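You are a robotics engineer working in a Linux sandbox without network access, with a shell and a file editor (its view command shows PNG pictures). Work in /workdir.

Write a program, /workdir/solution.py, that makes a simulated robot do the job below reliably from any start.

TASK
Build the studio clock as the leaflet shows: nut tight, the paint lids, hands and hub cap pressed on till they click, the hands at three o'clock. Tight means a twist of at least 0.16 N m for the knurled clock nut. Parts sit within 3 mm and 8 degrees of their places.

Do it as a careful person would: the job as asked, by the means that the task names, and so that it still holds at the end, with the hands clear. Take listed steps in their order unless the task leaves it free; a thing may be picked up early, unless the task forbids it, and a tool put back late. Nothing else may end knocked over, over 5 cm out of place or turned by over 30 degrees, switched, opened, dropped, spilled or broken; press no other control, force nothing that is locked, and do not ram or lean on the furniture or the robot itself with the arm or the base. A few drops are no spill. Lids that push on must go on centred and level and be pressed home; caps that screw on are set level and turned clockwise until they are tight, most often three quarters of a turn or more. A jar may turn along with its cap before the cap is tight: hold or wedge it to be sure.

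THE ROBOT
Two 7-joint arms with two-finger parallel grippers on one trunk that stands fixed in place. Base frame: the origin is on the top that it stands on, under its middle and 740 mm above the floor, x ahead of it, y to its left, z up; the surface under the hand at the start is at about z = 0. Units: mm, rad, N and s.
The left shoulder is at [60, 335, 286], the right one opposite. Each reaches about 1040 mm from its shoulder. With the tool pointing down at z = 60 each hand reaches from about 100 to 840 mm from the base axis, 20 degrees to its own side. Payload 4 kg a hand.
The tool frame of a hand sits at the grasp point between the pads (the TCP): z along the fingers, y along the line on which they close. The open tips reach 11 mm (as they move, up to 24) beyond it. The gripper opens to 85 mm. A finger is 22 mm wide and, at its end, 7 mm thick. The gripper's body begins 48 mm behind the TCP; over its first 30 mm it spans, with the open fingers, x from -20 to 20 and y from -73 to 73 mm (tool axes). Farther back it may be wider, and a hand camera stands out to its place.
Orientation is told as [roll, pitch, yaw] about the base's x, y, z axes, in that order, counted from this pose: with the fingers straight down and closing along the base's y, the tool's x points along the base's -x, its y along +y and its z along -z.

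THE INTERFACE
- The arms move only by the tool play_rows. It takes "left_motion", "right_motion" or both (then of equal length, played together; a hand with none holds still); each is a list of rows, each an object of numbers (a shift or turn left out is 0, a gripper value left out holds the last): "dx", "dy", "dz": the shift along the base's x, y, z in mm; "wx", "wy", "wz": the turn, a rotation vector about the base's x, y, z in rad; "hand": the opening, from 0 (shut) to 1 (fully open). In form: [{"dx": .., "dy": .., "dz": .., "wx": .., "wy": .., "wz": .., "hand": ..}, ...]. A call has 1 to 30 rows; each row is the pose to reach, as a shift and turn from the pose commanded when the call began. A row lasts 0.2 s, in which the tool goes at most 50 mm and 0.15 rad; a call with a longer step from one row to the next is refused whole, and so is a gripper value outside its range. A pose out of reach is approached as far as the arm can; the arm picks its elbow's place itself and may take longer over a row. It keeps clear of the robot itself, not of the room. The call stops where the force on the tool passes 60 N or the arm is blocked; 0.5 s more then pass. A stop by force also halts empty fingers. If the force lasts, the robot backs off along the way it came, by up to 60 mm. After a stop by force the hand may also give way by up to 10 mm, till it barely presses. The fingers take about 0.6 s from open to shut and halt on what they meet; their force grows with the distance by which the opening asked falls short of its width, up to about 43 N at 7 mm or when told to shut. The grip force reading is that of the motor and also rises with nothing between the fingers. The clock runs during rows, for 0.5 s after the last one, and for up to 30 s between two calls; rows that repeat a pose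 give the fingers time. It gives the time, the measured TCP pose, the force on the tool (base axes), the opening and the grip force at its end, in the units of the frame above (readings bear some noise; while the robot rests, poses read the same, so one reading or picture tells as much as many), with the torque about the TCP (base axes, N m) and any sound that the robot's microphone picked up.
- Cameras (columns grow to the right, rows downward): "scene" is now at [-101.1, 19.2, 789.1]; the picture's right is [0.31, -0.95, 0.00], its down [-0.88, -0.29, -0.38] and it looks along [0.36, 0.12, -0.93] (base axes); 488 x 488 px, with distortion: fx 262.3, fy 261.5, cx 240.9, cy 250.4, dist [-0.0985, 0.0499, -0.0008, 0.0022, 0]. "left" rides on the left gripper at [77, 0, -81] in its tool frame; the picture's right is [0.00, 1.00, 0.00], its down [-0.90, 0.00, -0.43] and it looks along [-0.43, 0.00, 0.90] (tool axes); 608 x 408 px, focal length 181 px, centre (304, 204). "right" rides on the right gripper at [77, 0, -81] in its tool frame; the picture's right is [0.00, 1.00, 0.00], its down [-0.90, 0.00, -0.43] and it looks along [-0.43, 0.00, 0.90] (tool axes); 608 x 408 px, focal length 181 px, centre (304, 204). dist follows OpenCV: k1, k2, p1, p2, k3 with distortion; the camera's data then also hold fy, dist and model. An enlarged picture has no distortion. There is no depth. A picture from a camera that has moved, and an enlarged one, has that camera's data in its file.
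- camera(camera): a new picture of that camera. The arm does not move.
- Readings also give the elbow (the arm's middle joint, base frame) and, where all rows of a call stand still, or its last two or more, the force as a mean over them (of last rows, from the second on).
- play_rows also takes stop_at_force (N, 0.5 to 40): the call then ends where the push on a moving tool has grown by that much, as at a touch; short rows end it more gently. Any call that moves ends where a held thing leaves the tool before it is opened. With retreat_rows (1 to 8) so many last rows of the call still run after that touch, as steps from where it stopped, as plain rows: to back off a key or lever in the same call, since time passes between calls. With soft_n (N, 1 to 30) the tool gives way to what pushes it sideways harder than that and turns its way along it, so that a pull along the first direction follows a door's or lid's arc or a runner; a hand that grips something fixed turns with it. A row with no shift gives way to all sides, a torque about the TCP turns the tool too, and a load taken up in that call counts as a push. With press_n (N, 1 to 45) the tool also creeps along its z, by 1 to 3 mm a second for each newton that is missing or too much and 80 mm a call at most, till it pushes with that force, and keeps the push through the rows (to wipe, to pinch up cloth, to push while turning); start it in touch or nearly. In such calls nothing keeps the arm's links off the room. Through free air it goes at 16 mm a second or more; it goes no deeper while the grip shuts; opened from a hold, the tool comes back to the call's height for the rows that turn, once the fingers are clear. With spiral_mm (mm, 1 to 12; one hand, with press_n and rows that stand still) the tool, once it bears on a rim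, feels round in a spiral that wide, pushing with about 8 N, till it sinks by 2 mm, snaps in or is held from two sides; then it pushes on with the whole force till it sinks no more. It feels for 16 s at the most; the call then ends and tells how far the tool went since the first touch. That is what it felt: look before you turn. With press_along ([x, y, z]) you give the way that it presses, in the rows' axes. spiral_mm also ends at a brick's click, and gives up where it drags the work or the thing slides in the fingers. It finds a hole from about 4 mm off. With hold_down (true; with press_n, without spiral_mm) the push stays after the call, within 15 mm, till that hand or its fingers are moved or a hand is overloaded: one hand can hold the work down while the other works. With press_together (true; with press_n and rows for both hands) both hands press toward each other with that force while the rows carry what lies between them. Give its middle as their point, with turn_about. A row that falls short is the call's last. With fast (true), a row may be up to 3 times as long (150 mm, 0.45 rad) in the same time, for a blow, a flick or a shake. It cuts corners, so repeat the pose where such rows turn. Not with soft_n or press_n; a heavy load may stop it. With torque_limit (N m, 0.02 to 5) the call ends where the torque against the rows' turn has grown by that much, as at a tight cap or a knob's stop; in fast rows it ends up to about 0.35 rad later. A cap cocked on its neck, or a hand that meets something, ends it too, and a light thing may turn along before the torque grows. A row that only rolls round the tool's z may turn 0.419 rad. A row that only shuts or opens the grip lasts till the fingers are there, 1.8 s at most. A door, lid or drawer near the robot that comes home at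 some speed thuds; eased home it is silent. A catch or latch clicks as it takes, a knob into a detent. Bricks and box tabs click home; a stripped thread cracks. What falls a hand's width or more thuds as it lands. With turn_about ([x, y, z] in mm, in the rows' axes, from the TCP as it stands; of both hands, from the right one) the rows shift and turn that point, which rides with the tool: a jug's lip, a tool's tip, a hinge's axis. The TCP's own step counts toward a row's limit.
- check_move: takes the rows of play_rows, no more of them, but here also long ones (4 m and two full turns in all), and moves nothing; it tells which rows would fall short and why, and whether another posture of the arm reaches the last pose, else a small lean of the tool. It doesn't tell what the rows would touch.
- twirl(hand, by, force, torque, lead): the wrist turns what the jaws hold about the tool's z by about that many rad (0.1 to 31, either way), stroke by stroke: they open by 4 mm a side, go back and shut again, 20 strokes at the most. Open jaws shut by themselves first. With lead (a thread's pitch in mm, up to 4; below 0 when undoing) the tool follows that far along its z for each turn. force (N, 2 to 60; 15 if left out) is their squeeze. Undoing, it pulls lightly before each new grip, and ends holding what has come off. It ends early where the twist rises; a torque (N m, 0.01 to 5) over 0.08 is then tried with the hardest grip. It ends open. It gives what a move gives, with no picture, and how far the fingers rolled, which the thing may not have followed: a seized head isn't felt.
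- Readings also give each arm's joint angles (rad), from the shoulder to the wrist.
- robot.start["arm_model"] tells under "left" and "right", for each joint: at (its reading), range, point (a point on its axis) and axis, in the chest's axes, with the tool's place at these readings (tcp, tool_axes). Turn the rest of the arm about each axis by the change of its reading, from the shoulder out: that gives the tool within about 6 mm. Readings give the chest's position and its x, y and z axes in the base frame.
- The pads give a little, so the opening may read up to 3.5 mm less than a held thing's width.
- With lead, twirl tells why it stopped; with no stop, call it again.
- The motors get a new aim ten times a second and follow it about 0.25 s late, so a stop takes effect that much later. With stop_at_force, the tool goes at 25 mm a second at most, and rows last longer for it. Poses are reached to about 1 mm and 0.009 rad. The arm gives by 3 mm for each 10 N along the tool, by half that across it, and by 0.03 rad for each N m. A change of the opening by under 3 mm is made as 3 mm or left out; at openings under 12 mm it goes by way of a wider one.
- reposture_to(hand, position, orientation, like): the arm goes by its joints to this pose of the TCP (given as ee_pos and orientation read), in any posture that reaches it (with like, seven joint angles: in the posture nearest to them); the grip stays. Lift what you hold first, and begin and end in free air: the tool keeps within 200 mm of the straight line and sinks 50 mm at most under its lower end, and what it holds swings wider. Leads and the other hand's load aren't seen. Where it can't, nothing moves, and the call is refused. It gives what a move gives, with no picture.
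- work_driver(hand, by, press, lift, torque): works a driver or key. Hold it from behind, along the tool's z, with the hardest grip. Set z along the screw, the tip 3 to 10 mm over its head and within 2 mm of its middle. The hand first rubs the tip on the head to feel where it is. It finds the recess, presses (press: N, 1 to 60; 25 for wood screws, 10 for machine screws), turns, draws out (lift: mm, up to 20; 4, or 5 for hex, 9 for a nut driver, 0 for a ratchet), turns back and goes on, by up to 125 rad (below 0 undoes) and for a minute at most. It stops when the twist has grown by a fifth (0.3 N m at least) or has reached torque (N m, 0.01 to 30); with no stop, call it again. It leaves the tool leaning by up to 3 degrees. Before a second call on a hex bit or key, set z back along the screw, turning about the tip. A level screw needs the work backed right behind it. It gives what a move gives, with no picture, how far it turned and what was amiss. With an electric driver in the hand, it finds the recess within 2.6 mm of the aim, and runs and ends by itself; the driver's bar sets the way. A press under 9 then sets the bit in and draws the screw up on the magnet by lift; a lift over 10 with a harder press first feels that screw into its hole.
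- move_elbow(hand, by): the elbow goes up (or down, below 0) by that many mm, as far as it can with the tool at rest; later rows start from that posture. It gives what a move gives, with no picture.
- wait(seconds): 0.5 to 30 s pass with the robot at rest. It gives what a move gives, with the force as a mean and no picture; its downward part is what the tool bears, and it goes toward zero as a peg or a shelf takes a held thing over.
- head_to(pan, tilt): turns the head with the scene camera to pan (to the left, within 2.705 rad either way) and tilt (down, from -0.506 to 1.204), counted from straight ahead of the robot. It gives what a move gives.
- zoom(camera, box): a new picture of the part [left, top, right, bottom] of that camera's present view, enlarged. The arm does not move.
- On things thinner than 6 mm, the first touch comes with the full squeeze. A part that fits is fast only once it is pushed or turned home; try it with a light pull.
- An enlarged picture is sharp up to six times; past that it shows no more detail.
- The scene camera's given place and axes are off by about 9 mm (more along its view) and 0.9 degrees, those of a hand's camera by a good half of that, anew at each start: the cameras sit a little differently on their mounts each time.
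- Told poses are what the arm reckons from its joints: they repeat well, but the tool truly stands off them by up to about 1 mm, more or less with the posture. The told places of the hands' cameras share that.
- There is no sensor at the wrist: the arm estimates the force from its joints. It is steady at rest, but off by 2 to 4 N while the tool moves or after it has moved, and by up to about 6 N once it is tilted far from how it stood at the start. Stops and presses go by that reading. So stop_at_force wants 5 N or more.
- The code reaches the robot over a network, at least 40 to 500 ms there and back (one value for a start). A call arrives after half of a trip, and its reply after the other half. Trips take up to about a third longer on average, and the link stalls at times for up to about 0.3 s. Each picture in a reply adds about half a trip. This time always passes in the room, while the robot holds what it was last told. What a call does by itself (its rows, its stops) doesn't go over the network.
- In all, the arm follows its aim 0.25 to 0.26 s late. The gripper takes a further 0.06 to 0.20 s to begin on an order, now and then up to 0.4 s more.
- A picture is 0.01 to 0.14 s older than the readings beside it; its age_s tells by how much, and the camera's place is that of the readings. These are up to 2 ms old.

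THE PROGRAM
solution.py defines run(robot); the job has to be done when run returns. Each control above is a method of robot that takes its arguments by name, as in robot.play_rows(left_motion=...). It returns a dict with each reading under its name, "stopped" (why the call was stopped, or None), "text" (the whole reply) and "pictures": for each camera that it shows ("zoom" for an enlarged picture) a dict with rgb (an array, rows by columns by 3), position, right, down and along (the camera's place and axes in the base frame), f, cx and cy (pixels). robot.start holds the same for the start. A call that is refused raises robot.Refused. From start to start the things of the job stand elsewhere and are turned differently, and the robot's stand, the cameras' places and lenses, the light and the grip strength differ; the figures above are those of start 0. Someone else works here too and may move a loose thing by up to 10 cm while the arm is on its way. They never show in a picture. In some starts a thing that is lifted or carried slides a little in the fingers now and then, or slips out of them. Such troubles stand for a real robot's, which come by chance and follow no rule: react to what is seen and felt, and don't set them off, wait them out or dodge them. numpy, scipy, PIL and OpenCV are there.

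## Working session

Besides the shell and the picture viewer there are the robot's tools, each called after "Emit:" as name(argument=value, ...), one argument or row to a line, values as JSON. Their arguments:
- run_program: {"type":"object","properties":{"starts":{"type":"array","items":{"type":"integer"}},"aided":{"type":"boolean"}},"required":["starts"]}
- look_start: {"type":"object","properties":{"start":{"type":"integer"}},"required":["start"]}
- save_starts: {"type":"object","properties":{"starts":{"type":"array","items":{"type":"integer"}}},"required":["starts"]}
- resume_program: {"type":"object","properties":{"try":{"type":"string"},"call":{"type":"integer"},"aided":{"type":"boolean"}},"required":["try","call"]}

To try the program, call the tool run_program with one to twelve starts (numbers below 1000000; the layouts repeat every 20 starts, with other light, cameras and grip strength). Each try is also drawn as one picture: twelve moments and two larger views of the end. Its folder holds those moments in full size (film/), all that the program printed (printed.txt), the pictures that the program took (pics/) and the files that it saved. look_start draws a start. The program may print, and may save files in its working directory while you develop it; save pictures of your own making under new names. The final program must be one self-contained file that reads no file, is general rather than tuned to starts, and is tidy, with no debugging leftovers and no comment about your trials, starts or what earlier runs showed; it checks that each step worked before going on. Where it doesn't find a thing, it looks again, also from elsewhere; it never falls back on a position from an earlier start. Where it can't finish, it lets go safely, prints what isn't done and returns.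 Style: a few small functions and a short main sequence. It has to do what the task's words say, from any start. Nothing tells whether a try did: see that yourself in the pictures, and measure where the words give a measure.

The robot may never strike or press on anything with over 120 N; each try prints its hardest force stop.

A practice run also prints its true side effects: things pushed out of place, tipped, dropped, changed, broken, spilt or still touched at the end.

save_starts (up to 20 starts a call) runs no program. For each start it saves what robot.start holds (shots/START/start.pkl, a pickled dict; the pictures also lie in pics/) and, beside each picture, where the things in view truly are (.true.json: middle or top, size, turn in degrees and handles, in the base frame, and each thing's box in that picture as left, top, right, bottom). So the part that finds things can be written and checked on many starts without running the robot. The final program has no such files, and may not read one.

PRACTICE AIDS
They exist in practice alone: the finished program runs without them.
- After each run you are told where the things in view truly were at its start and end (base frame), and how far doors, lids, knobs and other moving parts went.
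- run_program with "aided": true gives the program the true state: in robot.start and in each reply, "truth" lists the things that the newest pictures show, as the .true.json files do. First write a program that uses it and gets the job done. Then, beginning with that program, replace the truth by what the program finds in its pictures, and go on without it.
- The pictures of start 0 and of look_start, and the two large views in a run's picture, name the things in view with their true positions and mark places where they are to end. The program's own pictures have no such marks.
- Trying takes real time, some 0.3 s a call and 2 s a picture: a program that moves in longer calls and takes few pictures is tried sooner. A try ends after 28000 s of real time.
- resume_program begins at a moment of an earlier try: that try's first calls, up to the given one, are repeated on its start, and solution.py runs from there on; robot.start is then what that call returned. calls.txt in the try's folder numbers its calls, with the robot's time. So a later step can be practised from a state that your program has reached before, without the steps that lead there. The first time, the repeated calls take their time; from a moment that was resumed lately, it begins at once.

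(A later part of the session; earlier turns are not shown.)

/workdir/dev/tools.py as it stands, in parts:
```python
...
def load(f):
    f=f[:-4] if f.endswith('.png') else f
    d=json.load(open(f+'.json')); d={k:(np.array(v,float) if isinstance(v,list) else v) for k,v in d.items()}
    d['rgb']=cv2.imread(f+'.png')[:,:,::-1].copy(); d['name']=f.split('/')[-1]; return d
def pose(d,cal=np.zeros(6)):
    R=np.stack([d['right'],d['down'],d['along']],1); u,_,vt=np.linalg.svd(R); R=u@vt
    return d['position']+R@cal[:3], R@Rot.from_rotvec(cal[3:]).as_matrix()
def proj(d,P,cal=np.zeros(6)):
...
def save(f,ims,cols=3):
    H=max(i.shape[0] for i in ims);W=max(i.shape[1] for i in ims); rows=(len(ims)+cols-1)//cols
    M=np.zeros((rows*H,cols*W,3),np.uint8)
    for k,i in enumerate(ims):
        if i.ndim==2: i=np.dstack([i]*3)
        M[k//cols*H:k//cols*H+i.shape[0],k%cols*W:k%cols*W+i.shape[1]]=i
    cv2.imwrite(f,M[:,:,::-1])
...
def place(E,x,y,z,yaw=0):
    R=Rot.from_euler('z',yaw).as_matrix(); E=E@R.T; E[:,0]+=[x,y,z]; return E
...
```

```bash
cd /workdir
mkdir -p src; cat > src/10_geometry.py <<'EOF'
"""Builds the studio clock. Units: mm, rad, N. Poses are 4 x 4 matrices in the base frame."""
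import cv2
import numpy as np
from scipy.optimize import least_squares, linear_sum_assignment
from scipy.spatial.transform import Rotation

PI = np.pi


class Trouble(Exception):
    """A step did not work."""


# ---------------------------------------------------------------- poses

def pose(x=0.0, y=0.0, z=0.0, yaw=0.0, pitch=0.0, roll=0.0):
    frame = np.eye(4)
    frame[:3, :3] = Rotation.from_euler("xyz", [roll, pitch, yaw]).as_matrix()
    frame[:3, 3] = x, y, z
    return frame


def nudge(step):
    """The pose that a shift and a rotation vector make."""
    frame = pose(*step[:3])
    frame[:3, :3] = Rotation.from_rotvec(step[3:6]).as_matrix()
    return frame


def apply(frame, points):
    return np.asarray(points, float) @ frame[:3, :3].T + frame[:3, 3]


def xy(frame):
    return frame[:2, 3]


def heading(frame):
    return np.arctan2(frame[1, 0], frame[0, 0])


def lean(frame):
    return np.arccos(min(frame[2, 2], 1.0))


def wrap(angle):
    return (angle + PI) % (2 * PI) - PI


def length(vectors):
    return np.linalg.norm(vectors, axis=-1)


def direction(angle):
    return np.stack([np.cos(angle), np.sin(angle)], -1)


# ---------------------------------------------------------------- shapes

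def circle(radius, z, centre=(0.0, 0.0), count=48):
    points = centre + radius * direction(np.arange(count) * 2 * PI / count)
    return np.c_[points, np.full(count, z)]


def turned(*profile):
    """A convex solid of revolution from (radius, z) pairs."""
    return np.vstack([circle(radius, z) for radius, z in profile])


def box(xs, ys, zs):
    return np.array([(x, y, z) for x in xs for y in ys for z in zs], float)


def rod(z, *profile):
    """A convex round rod along x from (radius, x) pairs."""
    return turned(*profile)[:, [2, 0, 1]] + [0, 0, z]


class Shape:
    """What shows of a thing: the outlines of convex solids, and the rims of holes (with their colour step)."""

    def __init__(self, solids=(), rims=(), hidden=()):
        self.solids, self.rims, self.hidden = list(solids), list(rims), list(hidden)


EOF
cat > src/20_vision.py <<'EOF'
# ---------------------------------------------------------------- pictures

class View:
    """A picture with its camera; mount is the camera's true pose relative to the told one."""

    def __init__(self, picture, mount=np.eye(4)):
        self.rgb = np.asarray(picture["rgb"], np.float32)
        self.focal, self.middle = picture["f"], np.array([picture["cx"], picture["cy"]])
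        self.told = pose(*picture["position"])
        axes = np.array([picture["right"], picture["down"], picture["along"]]).T
        self.told[:3, :3] = Rotation.from_matrix(axes).as_matrix()
        self.camera = self.told @ mount
        self.blockers = []
        self.blurs = {}

    def project(self, points):
        local = (points - self.camera[:3, 3]) @ self.camera[:3, :3]
        return self.middle + self.focal * local[..., :2] / np.maximum(local[..., 2:], 1.0)

    def on_level(self, pixels, z):
        """Where the rays of these pixels meet a level plane."""
        flat = (np.asarray(pixels, float) - self.middle) / self.focal
        rays = np.concatenate([flat, np.ones_like(flat[..., :1])], -1) @ self.camera[:3, :3].T
        return self.camera[:3, 3] + rays * (z - self.camera[2, 3]) / np.minimum(rays[..., 2:], -0.05)

    def scale(self, point):
        """Pixels for a millimetre at that point."""
        return self.focal / max((point - self.camera[:3, 3]) @ self.camera[:3, 2], 1.0)

    def shows(self, pixels, margin=3):
        return np.all((pixels > margin) & (pixels < np.array(self.rgb.shape[1::-1]) - 1 - margin), -1)

    def sample(self, pixels, blur=1.0):
        if blur not in self.blurs:
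            self.blurs[blur] = cv2.GaussianBlur(self.rgb, (0, 0), blur)
        grid = np.clip(pixels, -9, 999).astype(np.float32)
        return cv2.remap(self.blurs[blur], grid, None, cv2.INTER_LINEAR, borderMode=cv2.BORDER_REPLICATE)

    def hull(self, points):
        return cv2.convexHull(self.project(points).astype(np.float32), returnPoints=False)[:, 0]


def spread(view, frame, loop, spacing):
    """Points spaced evenly along a closed line in the picture, with its outward normals there."""
    loop = np.vstack([loop, loop[:1]])
    pixels = view.project(apply(frame, loop))
    steps = np.diff(pixels, axis=0)
    run = np.r_[0, np.cumsum(length(steps))]
    at = np.linspace(0, run[-1], int(np.clip(run[-1] / spacing, 10, 90)), endpoint=False) + 1e-3
    points = np.stack([np.interp(at, run, column) for column in loop.T], 1)
    along = steps[np.clip(np.searchsorted(run, at) - 1, 0, len(steps) - 1)]
    sense = np.sign(np.sum(pixels[:-1, 0] * pixels[1:, 1] - pixels[1:, 0] * pixels[:-1, 1]))
    return points, sense * along[:, ::-1] * [1, -1] / np.maximum(length(along)[:, None], 1e-9)


def outline(view, shape, frame):
    """The edges of a shape that should be in sight: own points, normals in the picture, signs of the step."""
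    solids = [apply(frame, solid) for solid in shape.solids + shape.hidden] + view.blockers
    hulls = [view.project(solid[view.hull(solid)]).astype(np.float32) for solid in solids]
    lines = [(solid[view.hull(solids[i])], 0, {i}) for i, solid in enumerate(shape.solids)]
    lines += [(rim, sign, set(range(len(shape.solids)))) for rim, sign in shape.rims]
    found = []
    for loop, sign, own in lines:
        points, normals = spread(view, frame, loop, 6.0)
        pixels = view.project(apply(frame, points))
        seen = view.shows(pixels, 6)
        for hull in (hull for i, hull in enumerate(hulls) if i not in own):
            near = seen & np.all((pixels > hull.min(0) - 3) & (pixels < hull.max(0) + 3), 1)
            seen[near] = [cv2.pointPolygonTest(hull, tuple(pixel), True) < -3 for pixel in pixels[near]]
        found.append((points[seen], normals[seen], np.full(seen.sum(), sign)))
    return [np.concatenate(column) for column in zip(*found)]


def contrast(inner, outer, signs):
    """Strength of a colour step, relative to the brightness; none where its sign is wrong."""
    step = outer - inner
    strength = length(step) / (length(outer + inner) / 2 + 90)
    return np.where(signs * step.sum(-1) < 0, 0.0, strength)


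def search(view, shape, frame, reach, turn=0.0):
    """The level shift and turn, within reach, that lays the outline best on the picture's edges."""
    scale = view.scale(frame[:3, 3])
    size = max(length(np.vstack(shape.solids + [rim for rim, _ in shape.rims])[:, :2]))
    step = max(reach / 8, 1.5 / scale)
    while True:
        blur = round(max(1.0, 0.6 * step * scale), 1)
        ticks = np.arange(-np.ceil(reach / step), np.ceil(reach / step) + 1) * step
        shifts = box(ticks, ticks, [0])
        turns = np.ceil(turn * size / step / 1.5)
        best = (-1.0, frame)
        for angle in np.linspace(-turn, turn, 2 * int(turns) + 1):
            trial = frame @ pose(yaw=angle)
            points, normals, signs = outline(view, shape, trial)
            if len(points) < 8:
                continue
            pixels = view.project(apply(trial, points) + shifts[:, None])
            steps = contrast(view.sample(pixels - blur * normals, blur), view.sample(pixels + blur * normals, blur), signs)
            scores = np.mean(steps / (steps + 0.08), 1)
            if scores.max() > best[0]:
                best = (scores.max(), pose(*shifts[scores.argmax()]) @ trial)
        frame = best[1]
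        if step * scale < 2.5:
            return frame
        reach, turn, step = 1.5 * step, min(turn, 2 * step / size), step / 2.5


def edges(view, shape, frame, reach):
    """For each point of the outline, the strongest edge within reach (pixels) along its normal."""
    points, normals, signs = outline(view, shape, frame)
    if len(points) < 8:
        return points, normals, normals, np.zeros(len(points), bool)
    pixels = view.project(apply(frame, points))
    offsets = np.arange(-reach - 1.5, reach + 1.6, 0.5)
    colours = view.sample(pixels[:, None] + normals[:, None] * offsets[:, None])
    steps = length(colours[:, 4:] - colours[:, :-4]) * (contrast(colours[:, :-4], colours[:, 4:], signs[:, None]) > 0)
    rows, peak = np.arange(len(points)), np.clip(steps.argmax(1), 1, steps.shape[1] - 2)
    before, top, after = (steps[rows, peak + k] for k in (-1, 0, 1))
    fine = offsets[peak + 2] + 0.25 * (before - after) / np.minimum(before - 2 * top + after, -1e-6)
    return points, normals, pixels + normals * fine[:, None], (top >= np.maximum(before, after)) & (top > 7)


def adjust(views, shape, place, slack, reaches=(5, 3, 2.5)):
    """Fits numbers, each known to within its slack, to the edges; place turns them into the shape's pose.

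    Gives the numbers and the share of the outline that lies on edges."""
    def misses(numbers):
        frame = place(numbers * slack)
        return np.concatenate([np.sum((view.project(apply(frame, points[found])) - pixels[found]) * normals[found], 1)
                               for view, (points, normals, pixels, found) in zip(views, matches)])

    def costs(numbers):
        miss = misses(numbers)
        return np.r_[np.sign(miss) * np.sqrt(np.log1p((3 * miss / reach) ** 2)) / 2, numbers]

    numbers = np.zeros(len(slack))
    for reach in reaches:
        frame = place(numbers * slack)
        matches = [edges(view, shape, frame, reach) for view in views]
        numbers = least_squares(costs, numbers, x_scale="jac", max_nfev=15).x
    return numbers * slack, np.sum(np.abs(misses(numbers)) < 1.3) / max(sum(len(m[0]) for m in matches), 25)


def locate(view, shape, guess, reach, turn=0.0, rise=0.0, tip=0.0):
    """The pose of a shape near a guess, and the share of its outline that the picture confirms."""
    frame = search(view, shape, guess, reach, turn)
    slack = np.array([3, 3, rise, tip, tip, min(turn, 0.1)])
    numbers, share = adjust([view], shape, lambda numbers: frame @ nudge(numbers), slack)
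    return frame @ nudge(numbers), share


EOF
cat > src/15_parts.py <<'EOF'
def clock_hand(hub, height, bore, reach):
    """A clock hand that points along x."""
    shank = rod(2.7, (1.8, -18), (2.5, -6), (2.7, reach - 9), (1.9, reach - 4.5), (0.2, reach))
    return Shape([turned((hub, 0), (hub, height - 0.3)), shank], [(circle(bore, height), 0)])


def ring(outer, inner, height):
    return Shape([turned((outer, 0), (outer, height))], [(circle(inner, height), 0)])


# The clock's frame: x toward three o'clock, y toward twelve, the origin under the shaft.
POCKET_SIDE = [(28.8, -28.8), (28.8, -13.05), (46.1, -13.05), (46.1, 13.05), (28.8, 13.05), (28.8, 28.8), (9.8, 28.8), (9.8, 40)]
POCKET = np.array([(x, y, 20) for x, y in POCKET_SIDE] + [(-x, y, 20) for x, y in POCKET_SIDE[::-1]])
PINS = [(36, 45), (-36, 45)]
WELLS = {hour: 80 * direction(PI / 2 - hour * PI / 6) for hour in range(1, 13)}
SHAFT = [turned((4.9, 16), (4.9, 37), (3.9, 39)), turned((3.0, 39), (3.0, 47), (2.4, 48)),
         turned((1.7, 48), (1.7, 60), (0.8, 62))]

BACK = Shape([turned((100, 0), (100, 20))], [(POCKET, 1)])
MOVEMENT = Shape([box((-27.6, 27.6), (-27.6, 27.6), (0, 15.6)), box((-8.5, 8.5), (27, 38.5), (0, 15.2))] + SHAFT,
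                 [(circle(3, 16, (0, 33.5)), -1)])
PALETTE = Shape(rims=[(circle(12.35, 8, well), 1) for well in WELLS.values()]
                + [(circle(3.1, 8, pin), 1) for pin in PINS] + [(circle(4.8, 8), 1)])
GASKET, WASHER, NUT = ring(13, 5.35, 2), ring(10.5, 5.3, 2), ring(11.1, 5.2, 10)
LID = Shape([turned((11, 0), (11.5, 1), (11.5, 16.5), (11, 17.5), (5, 20))])
HOUR_HAND, MINUTE_HAND = clock_hand(7.5, 8, 3.2, 47.5), clock_hand(7, 7, 1.9, 65)
CAP = Shape([turned((6.25, 0), (6.25, 8), (3.5, 11))])


EOF
cat >> dev/tools.py <<'EOF'
def core():
    g={}
    exec(''.join(open(f).read() for f in sorted(glob.glob('/workdir/src/*.py'))),g); return g
def overlay(S,view,shape,frame,size=300,crop=True):
    pts,n,pix,found=S['edges'](view,shape,frame,2.5); p=view.project(S['apply'](frame,pts))
    allp=view.project(S['apply'](frame,np.vstack(shape.solids+[r for r,_ in shape.rims])))
    lo,hi=np.clip(allp.min(0),0,608),np.clip(allp.max(0),0,608); c=(lo+hi)/2; h=max(hi-lo)/2*1.2+4; k=size/2/h
    M=np.array([[k,0,size/2-k*c[0]],[0,k,size/2-k*c[1]]]); im=cv2.warpAffine(np.clip(view.rgb,0,255).astype(np.uint8),M,(size,size),flags=cv2.INTER_CUBIC)
    for q,e,f in zip(p,pix,found):
        good=f and np.linalg.norm(q-e)<1.3; u=(M@np.r_[q,1])*16
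        cv2.circle(im,(int(u[0]),int(u[1])),16,(0,255,255) if good else (255,0,0),-1,cv2.LINE_AA,4)
    return im
EOF
cat > tmp/t4.py <<'EOF'
import sys,time; sys.path.insert(0,'dev')
from tools import *
S=core(); globals().update({k:v for k,v in S.items() if k not in('circle',)})
np.set_printoptions(precision=2,suppress=True,linewidth=170)
cal=nudge([-5.924,-2.461,-3.996,-.00917,-.00005,-.00167])
V=lambda n,r='006':View(load(f'runs/{r}_start0/pics/{n}_zoom.png'),cal)
ims=[]
for nm,v,sh,g,turn in [('mov',V('007'),MOVEMENT,pose(461,-240,0,-2.8),.3),('mov',V('011'),MOVEMENT,pose(461,-240,0,-2.8),.3),('mov',V('014'),MOVEMENT,pose(461,-240,0,-2.8),.3),
  ('cap',V('023'),CAP,pose(484,-96,0),0),('cap',V('043','004'),CAP,pose(484,-96,0),0),('hour',V('026'),HOUR_HAND,pose(372,-30,8,-2.6),.3),('hour',V('030'),HOUR_HAND,pose(372,-30,8,-2.6),.3),
  ('min',V('033'),MINUTE_HAND,pose(430,10,8,-1.5),.3),('min',V('037'),MINUTE_HAND,pose(430,10,8,-1.5),.3),('nut',V('040'),NUT,pose(328,10,8),0),('nut',V('030','004'),NUT,pose(328,10,8),0),
  ('lid',V('044'),LID,pose(362,-87,0),0),('lid',V('031','004'),LID,pose(362,-87,0),0),('lid',V('040','004'),LID,pose(362,-87,0),0),('washer',V('047'),WASHER,pose(288,-7,16),0),('washer',V('041','004'),WASHER,pose(288,-7,16),0),('gasket',V('051'),GASKET,pose(238,-7,16),0),('back',V('069','005'),BACK,pose(265,185,0,1.5),.3)]:
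    t=time.time(); T,s=locate(v,sh,g,8,turn); t=time.time()-t
    T2,s2=locate(v,sh,T,1,turn/10,rise=5)
    print(nm,T[:3,3],round(np.degrees(heading(T)),2),round(s,2),'| free z',T2[:3,3],round(s2,2),round(t,2)); ims.append(overlay(S,v,sh,T,256))
save('tmp/a.png',ims,6)
EOF
python3 tmp/t4.py
```

```text
mov [ 463.15 -244.28    0.  ] -163.85 0.96 | free z [ 463.15 -244.28   -0.06] 0.96 0.27
mov [ 462.89 -243.8     0.  ] -163.7 0.92 | free z [ 463.22 -243.94   -0.82] 0.75 0.16
mov [ 462.75 -243.04    0.  ] -163.55 0.57 | free z [ 464.62 -244.46   -1.15] 0.65 0.16
cap [ 487.38 -101.1     0.  ] 0.0 0.63 | free z [486.1  -98.09   3.99] 0.98 0.04
cap [487.86 -99.23   0.  ] 0.0 0.77 | free z [485.95 -98.81   0.58] 0.81 0.03
hour [375.17 -33.27   8.  ] -153.19 0.6 | free z [375.08 -33.05  11.14] 0.62 0.15
hour [375.17 -32.88   8.  ] -152.99 0.69 | free z [374.58 -31.9    9.63] 0.77 0.12
min [431.89  12.95   8.  ] -89.85 0.72 | free z [431.88  12.88   8.34] 0.73 0.17
min [432.02  13.3    8.  ] -89.83 0.87 | free z [431.99  13.34   8.11] 0.86 0.15
nut [331.06  14.07   8.  ] 0.0 0.73 | free z [331.11  14.07   6.49] 0.92 0.04
nut [330.97  14.39   8.  ] 0.0 0.43 | free z [332.78  15.87   2.34] 0.66 0.04
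lid [364.71 -89.96   0.  ] 0.0 0.71 | free z [364.63 -89.97   0.71] 0.69 0.05
lid [364.88 -89.54   0.  ] 0.0 0.56 | free z [365.82 -89.85  -1.04] 0.59 0.05
lid [363.78 -89.18   0.  ] 0.0 0.57 | free z [361.64 -88.36   1.03] 0.76 0.05
washer [289.97  -9.96  16.  ] 0.0 0.89 | free z [289.96  -9.96  16.33] 0.89 0.04
washer [288.88  -9.55  16.  ] 0.0 0.66 | free z [289.32  -9.44  15.69] 0.69 0.04
gasket [240.    -9.88  16.  ] 0.0 0.93 | free z [239.94  -9.71  13.26] 0.77 0.04
back [268.65 181.68   0.  ] 95.94 0.99 | free z [268.62 181.67   0.42] 0.99 0.17
```

View /workdir/tmp/a.png

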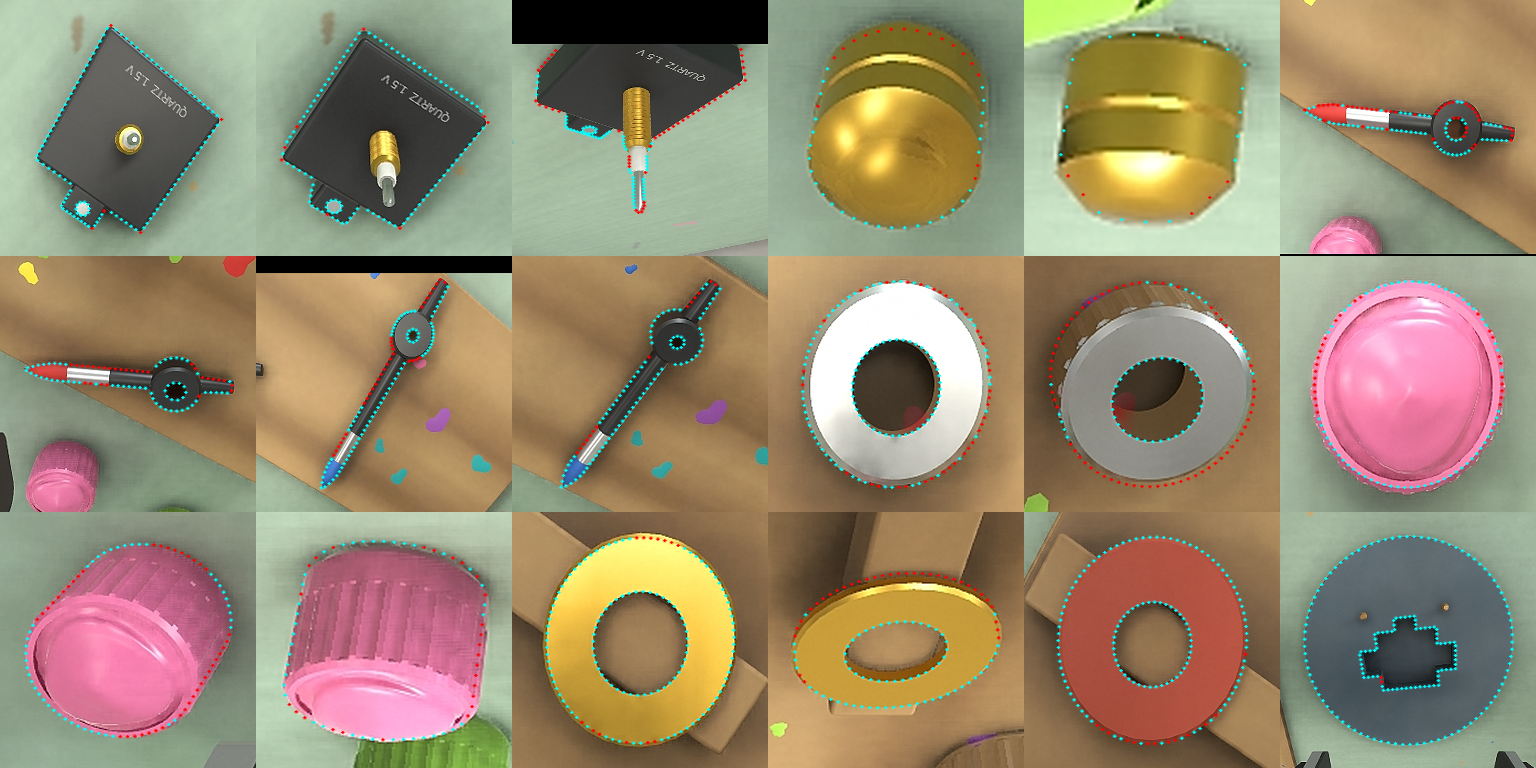

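```bash
cd /workdir; cat > src/30_arm.py <<'EOF'
# ---------------------------------------------------------------- arms

DOWN = np.diag([-1.0, 1.0, -1.0, 1.0])
LENS = np.array([77.0, 0.0, -81.0])
LENS_AXES = np.array([[0, 1, 0], [-0.903, 0, -0.43], [-0.43, 0, 0.903]])
ROW_KEYS = ("dx", "dy", "dz", "wx", "wy", "wz")


def tool(stance):
    """The tool's pose for a stance: x, y, z, a yaw that counts whole turns, and a tilt about the closing line."""
    return pose(*stance) @ DOWN


def raised(stance, by):
    return stance + np.array([0, 0, by, 0, 0])


def at_height(stance, z):
    return raised(stance, z - stance[2])


def tips(opening):
    """How far the finger tips reach beyond the TCP."""
    return np.interp(opening, [0, 25, 35, 56, 73, 85], [24, 23.7, 22.8, 19.7, 15.5, 11])


def finger(opening, side):
    """One finger's hull in the tool frame."""
    end, face = tips(opening), opening / 2
    section = [(11, 0, end), (11, 7.5, end), (13, 14, end - 8), (18, 36, end - 62), (11, 0, end - 38)]
    return np.array([(sign * x, side * (face + y), z) for x, y, z in section for sign in (1, -1)])


class Arm:
    def __init__(self, robot, side):
        self.robot, self.side = robot, side
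        self.sign = 1 if side == "left" else -1
        self.shoulder = np.array([60.0, 335.0 * self.sign])
        self.mount = np.eye(4)
        self.read(robot.start)
        self.aim = self.now.copy()
        self.stance = np.r_[self.now[:3, 3], heading(self.now @ DOWN), 0.0]

    def read(self, reply):
        def value(name):
            return np.array(reply[f"{self.side}_{name}"])
        self.now = pose(*value("ee_pos"), *value("orientation")[::-1]) @ DOWN
        self.opening, self.squeeze = float(value("opening")), float(value("finger_force"))
        self.force, self.torque, self.elbow = value("contact_force"), value("torque"), value("elbow")
        self.reply = reply
        return reply

    def row(self, stance):
        goal = tool(stance)
        turn = Rotation.from_matrix(goal[:3, :3] @ self.aim[:3, :3].T).as_rotvec()
        return dict(zip(ROW_KEYS, map(float, np.r_[goal[:3, 3] - self.aim[:3, 3], turn])))

    def play(self, rows, **options):
        return self.read(self.robot.play_rows(**{self.side + "_motion": rows}, **options))

    def line(self, stances, step, angle):
        """Stances at most a step and an angle apart that lead through the given ones."""
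        way, last = [], self.stance
        for goal in stances:
            change = goal - last
            count = int(max(length(change[:3]) / step, length(change[3:]) / angle)) + 1
            way += [last + change * k / count for k in range(1, count + 1)]
            last = goal
        return way

    def reaches(self, *stances):
        rows = [self.row(stance) for stance in self.line(stances, 400, 0.8)]
        return len(rows) <= 30 and "every row is in reach" in self.robot.check_move(**{self.side + "_motion": rows})["text"]

    def move(self, *stances, opening=None, step=42.0, dwell=0, **options):
        """Goes through the stances in straight lines; tells why it was stopped, if it was."""
        way = self.line(stances, step, 0.13)
        way += way[-1:] * dwell
        for first in range(0, len(way), 23):
            leg = way[first:first + 23]
            rows = [self.row(stance) for stance in leg]
            if opening is not None:
                rows[0]["hand"] = opening / 85
            stopped = self.play(rows, **options)["stopped"]
            if stopped:
                self.rejoin(leg)
                return stopped
            self.stance, self.aim = leg[-1], tool(leg[-1])
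        self.trim()
        return None

    def trim(self):
        """Keeps the reckoning of the commanded pose true; small errors are mostly the joints' friction."""
        miss = self.now[:3, 3] - self.aim[:3, 3]
        self.aim[:3, 3] += miss * (1.0 if length(miss) > 2 else 0.25)
        if Rotation.from_matrix(self.now[:3, :3] @ self.aim[:3, :3].T).magnitude() > 0.02:
            self.aim[:3, :3] = self.now[:3, :3]

    def rejoin(self, near=()):
        """Takes up the measured pose after a call that ended away from its rows."""
        near = min([self.stance, *near], key=lambda stance: np.abs((tool(stance) - self.now) * [100, 100, 100, 1]).sum())
        self.stance = np.r_[self.now[:3, 3], near[3] + wrap(heading(self.now @ DOWN) - near[3]), near[4]]
        self.aim = self.now.copy()

    def grip(self, opening):
        self.play([{"hand": opening / 85}])

    def look(self, point=None, zoom=1.0):
        """A picture of the hand's camera, enlarged about a point."""
        if zoom == 1:
            picture = self.robot.camera(camera=self.side)["pictures"][self.side]
        else:
            ray = LENS_AXES @ (apply(np.linalg.inv(self.now), point) - LENS) - self.mount[:3, 3]
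            whole = np.array([304.0, 204.0])
            middle = np.clip(whole + 180.6 * ray[:2] / ray[2], whole / zoom, 2 * whole - whole / zoom)
            corners = np.r_[middle - whole / zoom, middle + whole / zoom]
            picture = self.robot.zoom(camera=self.side, box=corners.tolist())["pictures"]["zoom"]
        view = View(picture, self.mount)
        view.blockers = [apply(self.now, finger(self.opening, side)) for side in (1, -1)]
        return view


EOF
cat > dev/dbg.py <<'EOF'
def fmt(a): return np.array2string(np.asarray(a,float),precision=2,suppress_small=True,separator=' ')
def st(A,tag=''):
    r=A.reply; extra=[l for l in r['text'].split('\n') if not l.startswith(('time_s','left_','right_','chest','head')) and 'joints allow' not in l]
    print(tag,fmt(A.now[:3,3]),'F',fmt(A.force),'T',fmt(A.torque),'o',A.opening,A.squeeze,' | '.join(e[:160] for e in extra))
def truth(robot,*names):
    for t in robot.camera(camera='scene')['truth']:
        if any(n in t['name'] for n in names): print('   truth',t['name'],t['centre'],t['yaw'],t['tilt'],t['foot_top_z'])
def tr(robot,name): 
    t=[t for t in robot.camera(camera='scene')['truth'] if name in t['name']][0]
    return pose(*t['centre'][:2],t['foot_top_z'][0],np.radians(t['yaw']))
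def S(*a): return np.array(list(a)+[0]*(5-len(a)),float)
def pf(T): return fmt(np.r_[T[:3,3],np.degrees(heading(T)),np.degrees(lean(T))])
def arms0(robot):
    L,A=Arm(robot,'left'),Arm(robot,'right')
    L.mount=nudge([5.0,.6,.6,-.0128,-.0035,.001]); A.mount=nudge([-5.924,-2.461,-3.996,-.00917,-.00005,-.00167])
    if L.stance[3]<-.5: L.stance[3]+=2*PI
    if A.stance[3]>.5: A.stance[3]-=2*PI
    return L,A
EOF
cat > dev/e9.py <<'EOF'
def run(robot):
    L,A=arms0(robot)
    L.move(S(330,600,350,.8))
    for nm,p,z in [('cap',(487,-99,5),6),('lid',(365,-90,10),6),('lid',(347,-157,10),6),('hour',(375,-33,12),4),('min',(432,13,12),4),('nut',(331,14,13),6),('washer',(290,-10,17),6),('gasket',(240,-10,17),6)]:
        for yaw,h in ((-.5,50),(-2,50),(-3.5,50),(-1.2,90)):
            if nm=='cap' and yaw==-3.5: yaw=-4.6
            A.move(S(p[0],p[1],h+p[2],yaw),dwell=2); A.look(np.array(p),z)
        A.move(S(p[0],p[1],100,-1.2))
EOF
cat src/*.py dev/dbg.py dev/e9.py > solution.py
```

```text
(no output)
```

Emit:
run_program(
  starts=[0],
  aided=true,
)

```text
start 0: the program ran to its end; ended at 148 s after 74 calls; force stops 0; side effects: none; picture: runs/014_start0/film.png
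truly, at the start (base frame, mm): clock back middle [269.0, 181.0, 15.0], turned 96.0 degrees; clock movement middle [465.0, -249.0, 31.0], turned -164.0 degrees; rubber gasket middle [240.0, -10.0, 17.0], turned -90.0 degrees; wooden palette middle [317.0, 469.0, 34.0], turned 17.0 degrees; brass washer middle [290.0, -10.0, 17.0], turned -90.0 degrees; knurled clock nut middle [331.0, 14.0, 13.0], turned 11.0 degrees; yellow paint lid middle [146.0, 33.0, 11.0], turned -41.0 degrees; orange paint lid middle [179.0, -164.0, 11.0], turned 160.0 degrees; red paint lid middle [356.0, -208.0, 11.0], turned 40.0 degrees; pink paint lid middle [365.0, -90.0, 11.0], turned -104.0 degrees; purple paint lid middle [206.0, -248.0, 11.0], turned -165.0 degrees; blue paint lid middle [347.0, -157.0, 11.0], turned -76.0 degrees; teal paint lid middle [191.0, 27.0, 11.0], turned -101.0 degrees; green paint lid middle [416.0, -96.0, 11.0], turned -118.0 degrees; brown paint lid middle [217.0, -116.0, 11.0], turned -62.0 degrees; black paint lid middle [417.0, -161.0, 11.0], turned -83.0 degrees
truly, at the end (base frame, mm): clock back middle [269.0, 181.0, 15.0], turned 96.0 degrees; clock movement middle [465.0, -249.0, 31.0], turned -164.0 degrees; rubber gasket middle [240.0, -10.0, 17.0], turned -90.0 degrees; wooden palette middle [317.0, 469.0, 34.0], turned 17.0 degrees; brass washer middle [290.0, -10.0, 17.0], turned -90.0 degrees; knurled clock nut middle [331.0, 14.0, 13.0], turned 11.0 degrees; yellow paint lid middle [146.0, 33.0, 11.0], turned -41.0 degrees; orange paint lid middle [179.0, -164.0, 11.0], turned 160.0 degrees; red paint lid middle [356.0, -208.0, 11.0], turned 40.0 degrees; pink paint lid middle [365.0, -90.0, 11.0], turned -104.0 degrees; purple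 paint lid middle [206.0, -248.0, 11.0], turned -165.0 degrees; blue paint lid middle [347.0, -157.0, 11.0], turned -76.0 degrees; teal paint lid middle [191.0, 27.0, 11.0], turned -101.0 degrees; green paint lid middle [416.0, -96.0, 11.0], turned -118.0 degrees; brown paint lid middle [217.0, -116.0, 11.0], turned -62.0 degrees; black paint lid middle [417.0, -161.0, 11.0], turned -83.0 degrees
```

```bash
cd /workdir; ls src dev tmp runs; cat src/10_geometry.py src/15_parts.py
```

```text
dev:
base0.py
base1.py
dbg.py
e1.py
e2.py
e3.py
e4.py
e5.py
e6.py
e7.py
e8.py
e9.py
tools.py

runs:
002_start0
003_start0
004_start0
005_start0
006_start0
007_start0
008_start0
009_start0
010_start0
011_start0
012_start0
013_start0
014_start0

src:
10_geometry.py
15_parts.py
20_vision.py
30_arm.py

tmp:
a.png
m.py
mont.py
sc0.png
sc12.png
sc18.png
sc6.png
t1.py
t2.py
t3.py
t4.py
"""Builds the studio clock. Units: mm, rad, N. Poses are 4 x 4 matrices in the base frame."""
import cv2
import numpy as np
from scipy.optimize import least_squares, linear_sum_assignment
from scipy.spatial.transform import Rotation

PI = np.pi


class Trouble(Exception):
    """A step did not work."""


# ---------------------------------------------------------------- poses

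def pose(x=0.0, y=0.0, z=0.0, yaw=0.0, pitch=0.0, roll=0.0):
    frame = np.eye(4)
    frame[:3, :3] = Rotation.from_euler("xyz", [roll, pitch, yaw]).as_matrix()
    frame[:3, 3] = x, y, z
    return frame


def nudge(step):
    """The pose that a shift and a rotation vector make."""
    frame = pose(*step[:3])
    frame[:3, :3] = Rotation.from_rotvec(step[3:6]).as_matrix()
    return frame


def apply(frame, points):
    return np.asarray(points, float) @ frame[:3, :3].T + frame[:3, 3]


def xy(frame):
    return frame[:2, 3]


def heading(frame):
    return np.arctan2(frame[1, 0], frame[0, 0])


def lean(frame):
    return np.arccos(min(frame[2, 2], 1.0))


def wrap(angle):
    return (angle + PI) % (2 * PI) - PI


def length(vectors):
    return np.linalg.norm(vectors, axis=-1)


def direction(angle):
    return np.stack([np.cos(angle), np.sin(angle)], -1)


# ---------------------------------------------------------------- shapes

def circle(radius, z, centre=(0.0, 0.0), count=48):
    points = centre + radius * direction(np.arange(count) * 2 * PI / count)
    return np.c_[points, np.full(count, z)]


def turned(*profile):
    """A convex solid of revolution from (radius, z) pairs."""
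    return np.vstack([circle(radius, z) for radius, z in profile])


def box(xs, ys, zs):
    return np.array([(x, y, z) for x in xs for y in ys for z in zs], float)


def rod(z, *profile):
    """A convex round rod along x from (radius, x) pairs."""
    return turned(*profile)[:, [2, 0, 1]] + [0, 0, z]


class Shape:
    """What shows of a thing: the outlines of convex solids, and the rims of holes (with their colour step)."""

    def __init__(self, solids=(), rims=(), hidden=()):
        self.solids, self.rims, self.hidden = list(solids), list(rims), list(hidden)


def clock_hand(hub, height, bore, reach):
    """A clock hand that points along x."""
    shank = rod(2.7, (1.8, -18), (2.5, -6), (2.7, reach - 9), (1.9, reach - 4.5), (0.2, reach))
    return Shape([turned((hub, 0), (hub, height - 0.3)), shank], [(circle(bore, height), 0)])


def ring(outer, inner, height):
    return Shape([turned((outer, 0), (outer, height))], [(circle(inner, height), 0)])


# The clock's frame: x toward three o'clock, y toward twelve, the origin under the shaft.
POCKET_SIDE = [(28.8, -28.8), (28.8, -13.05), (46.1, -13.05), (46.1, 13.05), (28.8, 13.05), (28.8, 28.8), (9.8, 28.8), (9.8, 40)]
POCKET = np.array([(x, y, 20) for x, y in POCKET_SIDE] + [(-x, y, 20) for x, y in POCKET_SIDE[::-1]])
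PINS = [(36, 45), (-36, 45)]
WELLS = {hour: 80 * direction(PI / 2 - hour * PI / 6) for hour in range(1, 13)}
SHAFT = [turned((4.9, 16), (4.9, 37), (3.9, 39)), turned((3.0, 39), (3.0, 47), (2.4, 48)),
         turned((1.7, 48), (1.7, 60), (0.8, 62))]

BACK = Shape([turned((100, 0), (100, 20))], [(POCKET, 1)])
MOVEMENT = Shape([box((-27.6, 27.6), (-27.6, 27.6), (0, 15.6)), box((-8.5, 8.5), (27, 38.5), (0, 15.2))] + SHAFT,
                 [(circle(3, 16, (0, 33.5)), -1)])
PALETTE = Shape(rims=[(circle(12.35, 8, well), 1) for well in WELLS.values()]
                + [(circle(3.1, 8, pin), 1) for pin in PINS] + [(circle(4.8, 8), 1)])
GASKET, WASHER, NUT = ring(13, 5.35, 2), ring(10.5, 5.3, 2), ring(11.1, 5.2, 10)
LID = Shape([turned((11, 0), (11.5, 1), (11.5, 16.5), (11, 17.5), (5, 20))])
HOUR_HAND, MINUTE_HAND = clock_hand(7.5, 8, 3.2, 47.5), clock_hand(7, 7, 1.9, 65)
CAP = Shape([turned((6.25, 0), (6.25, 8), (3.5, 11))])
```

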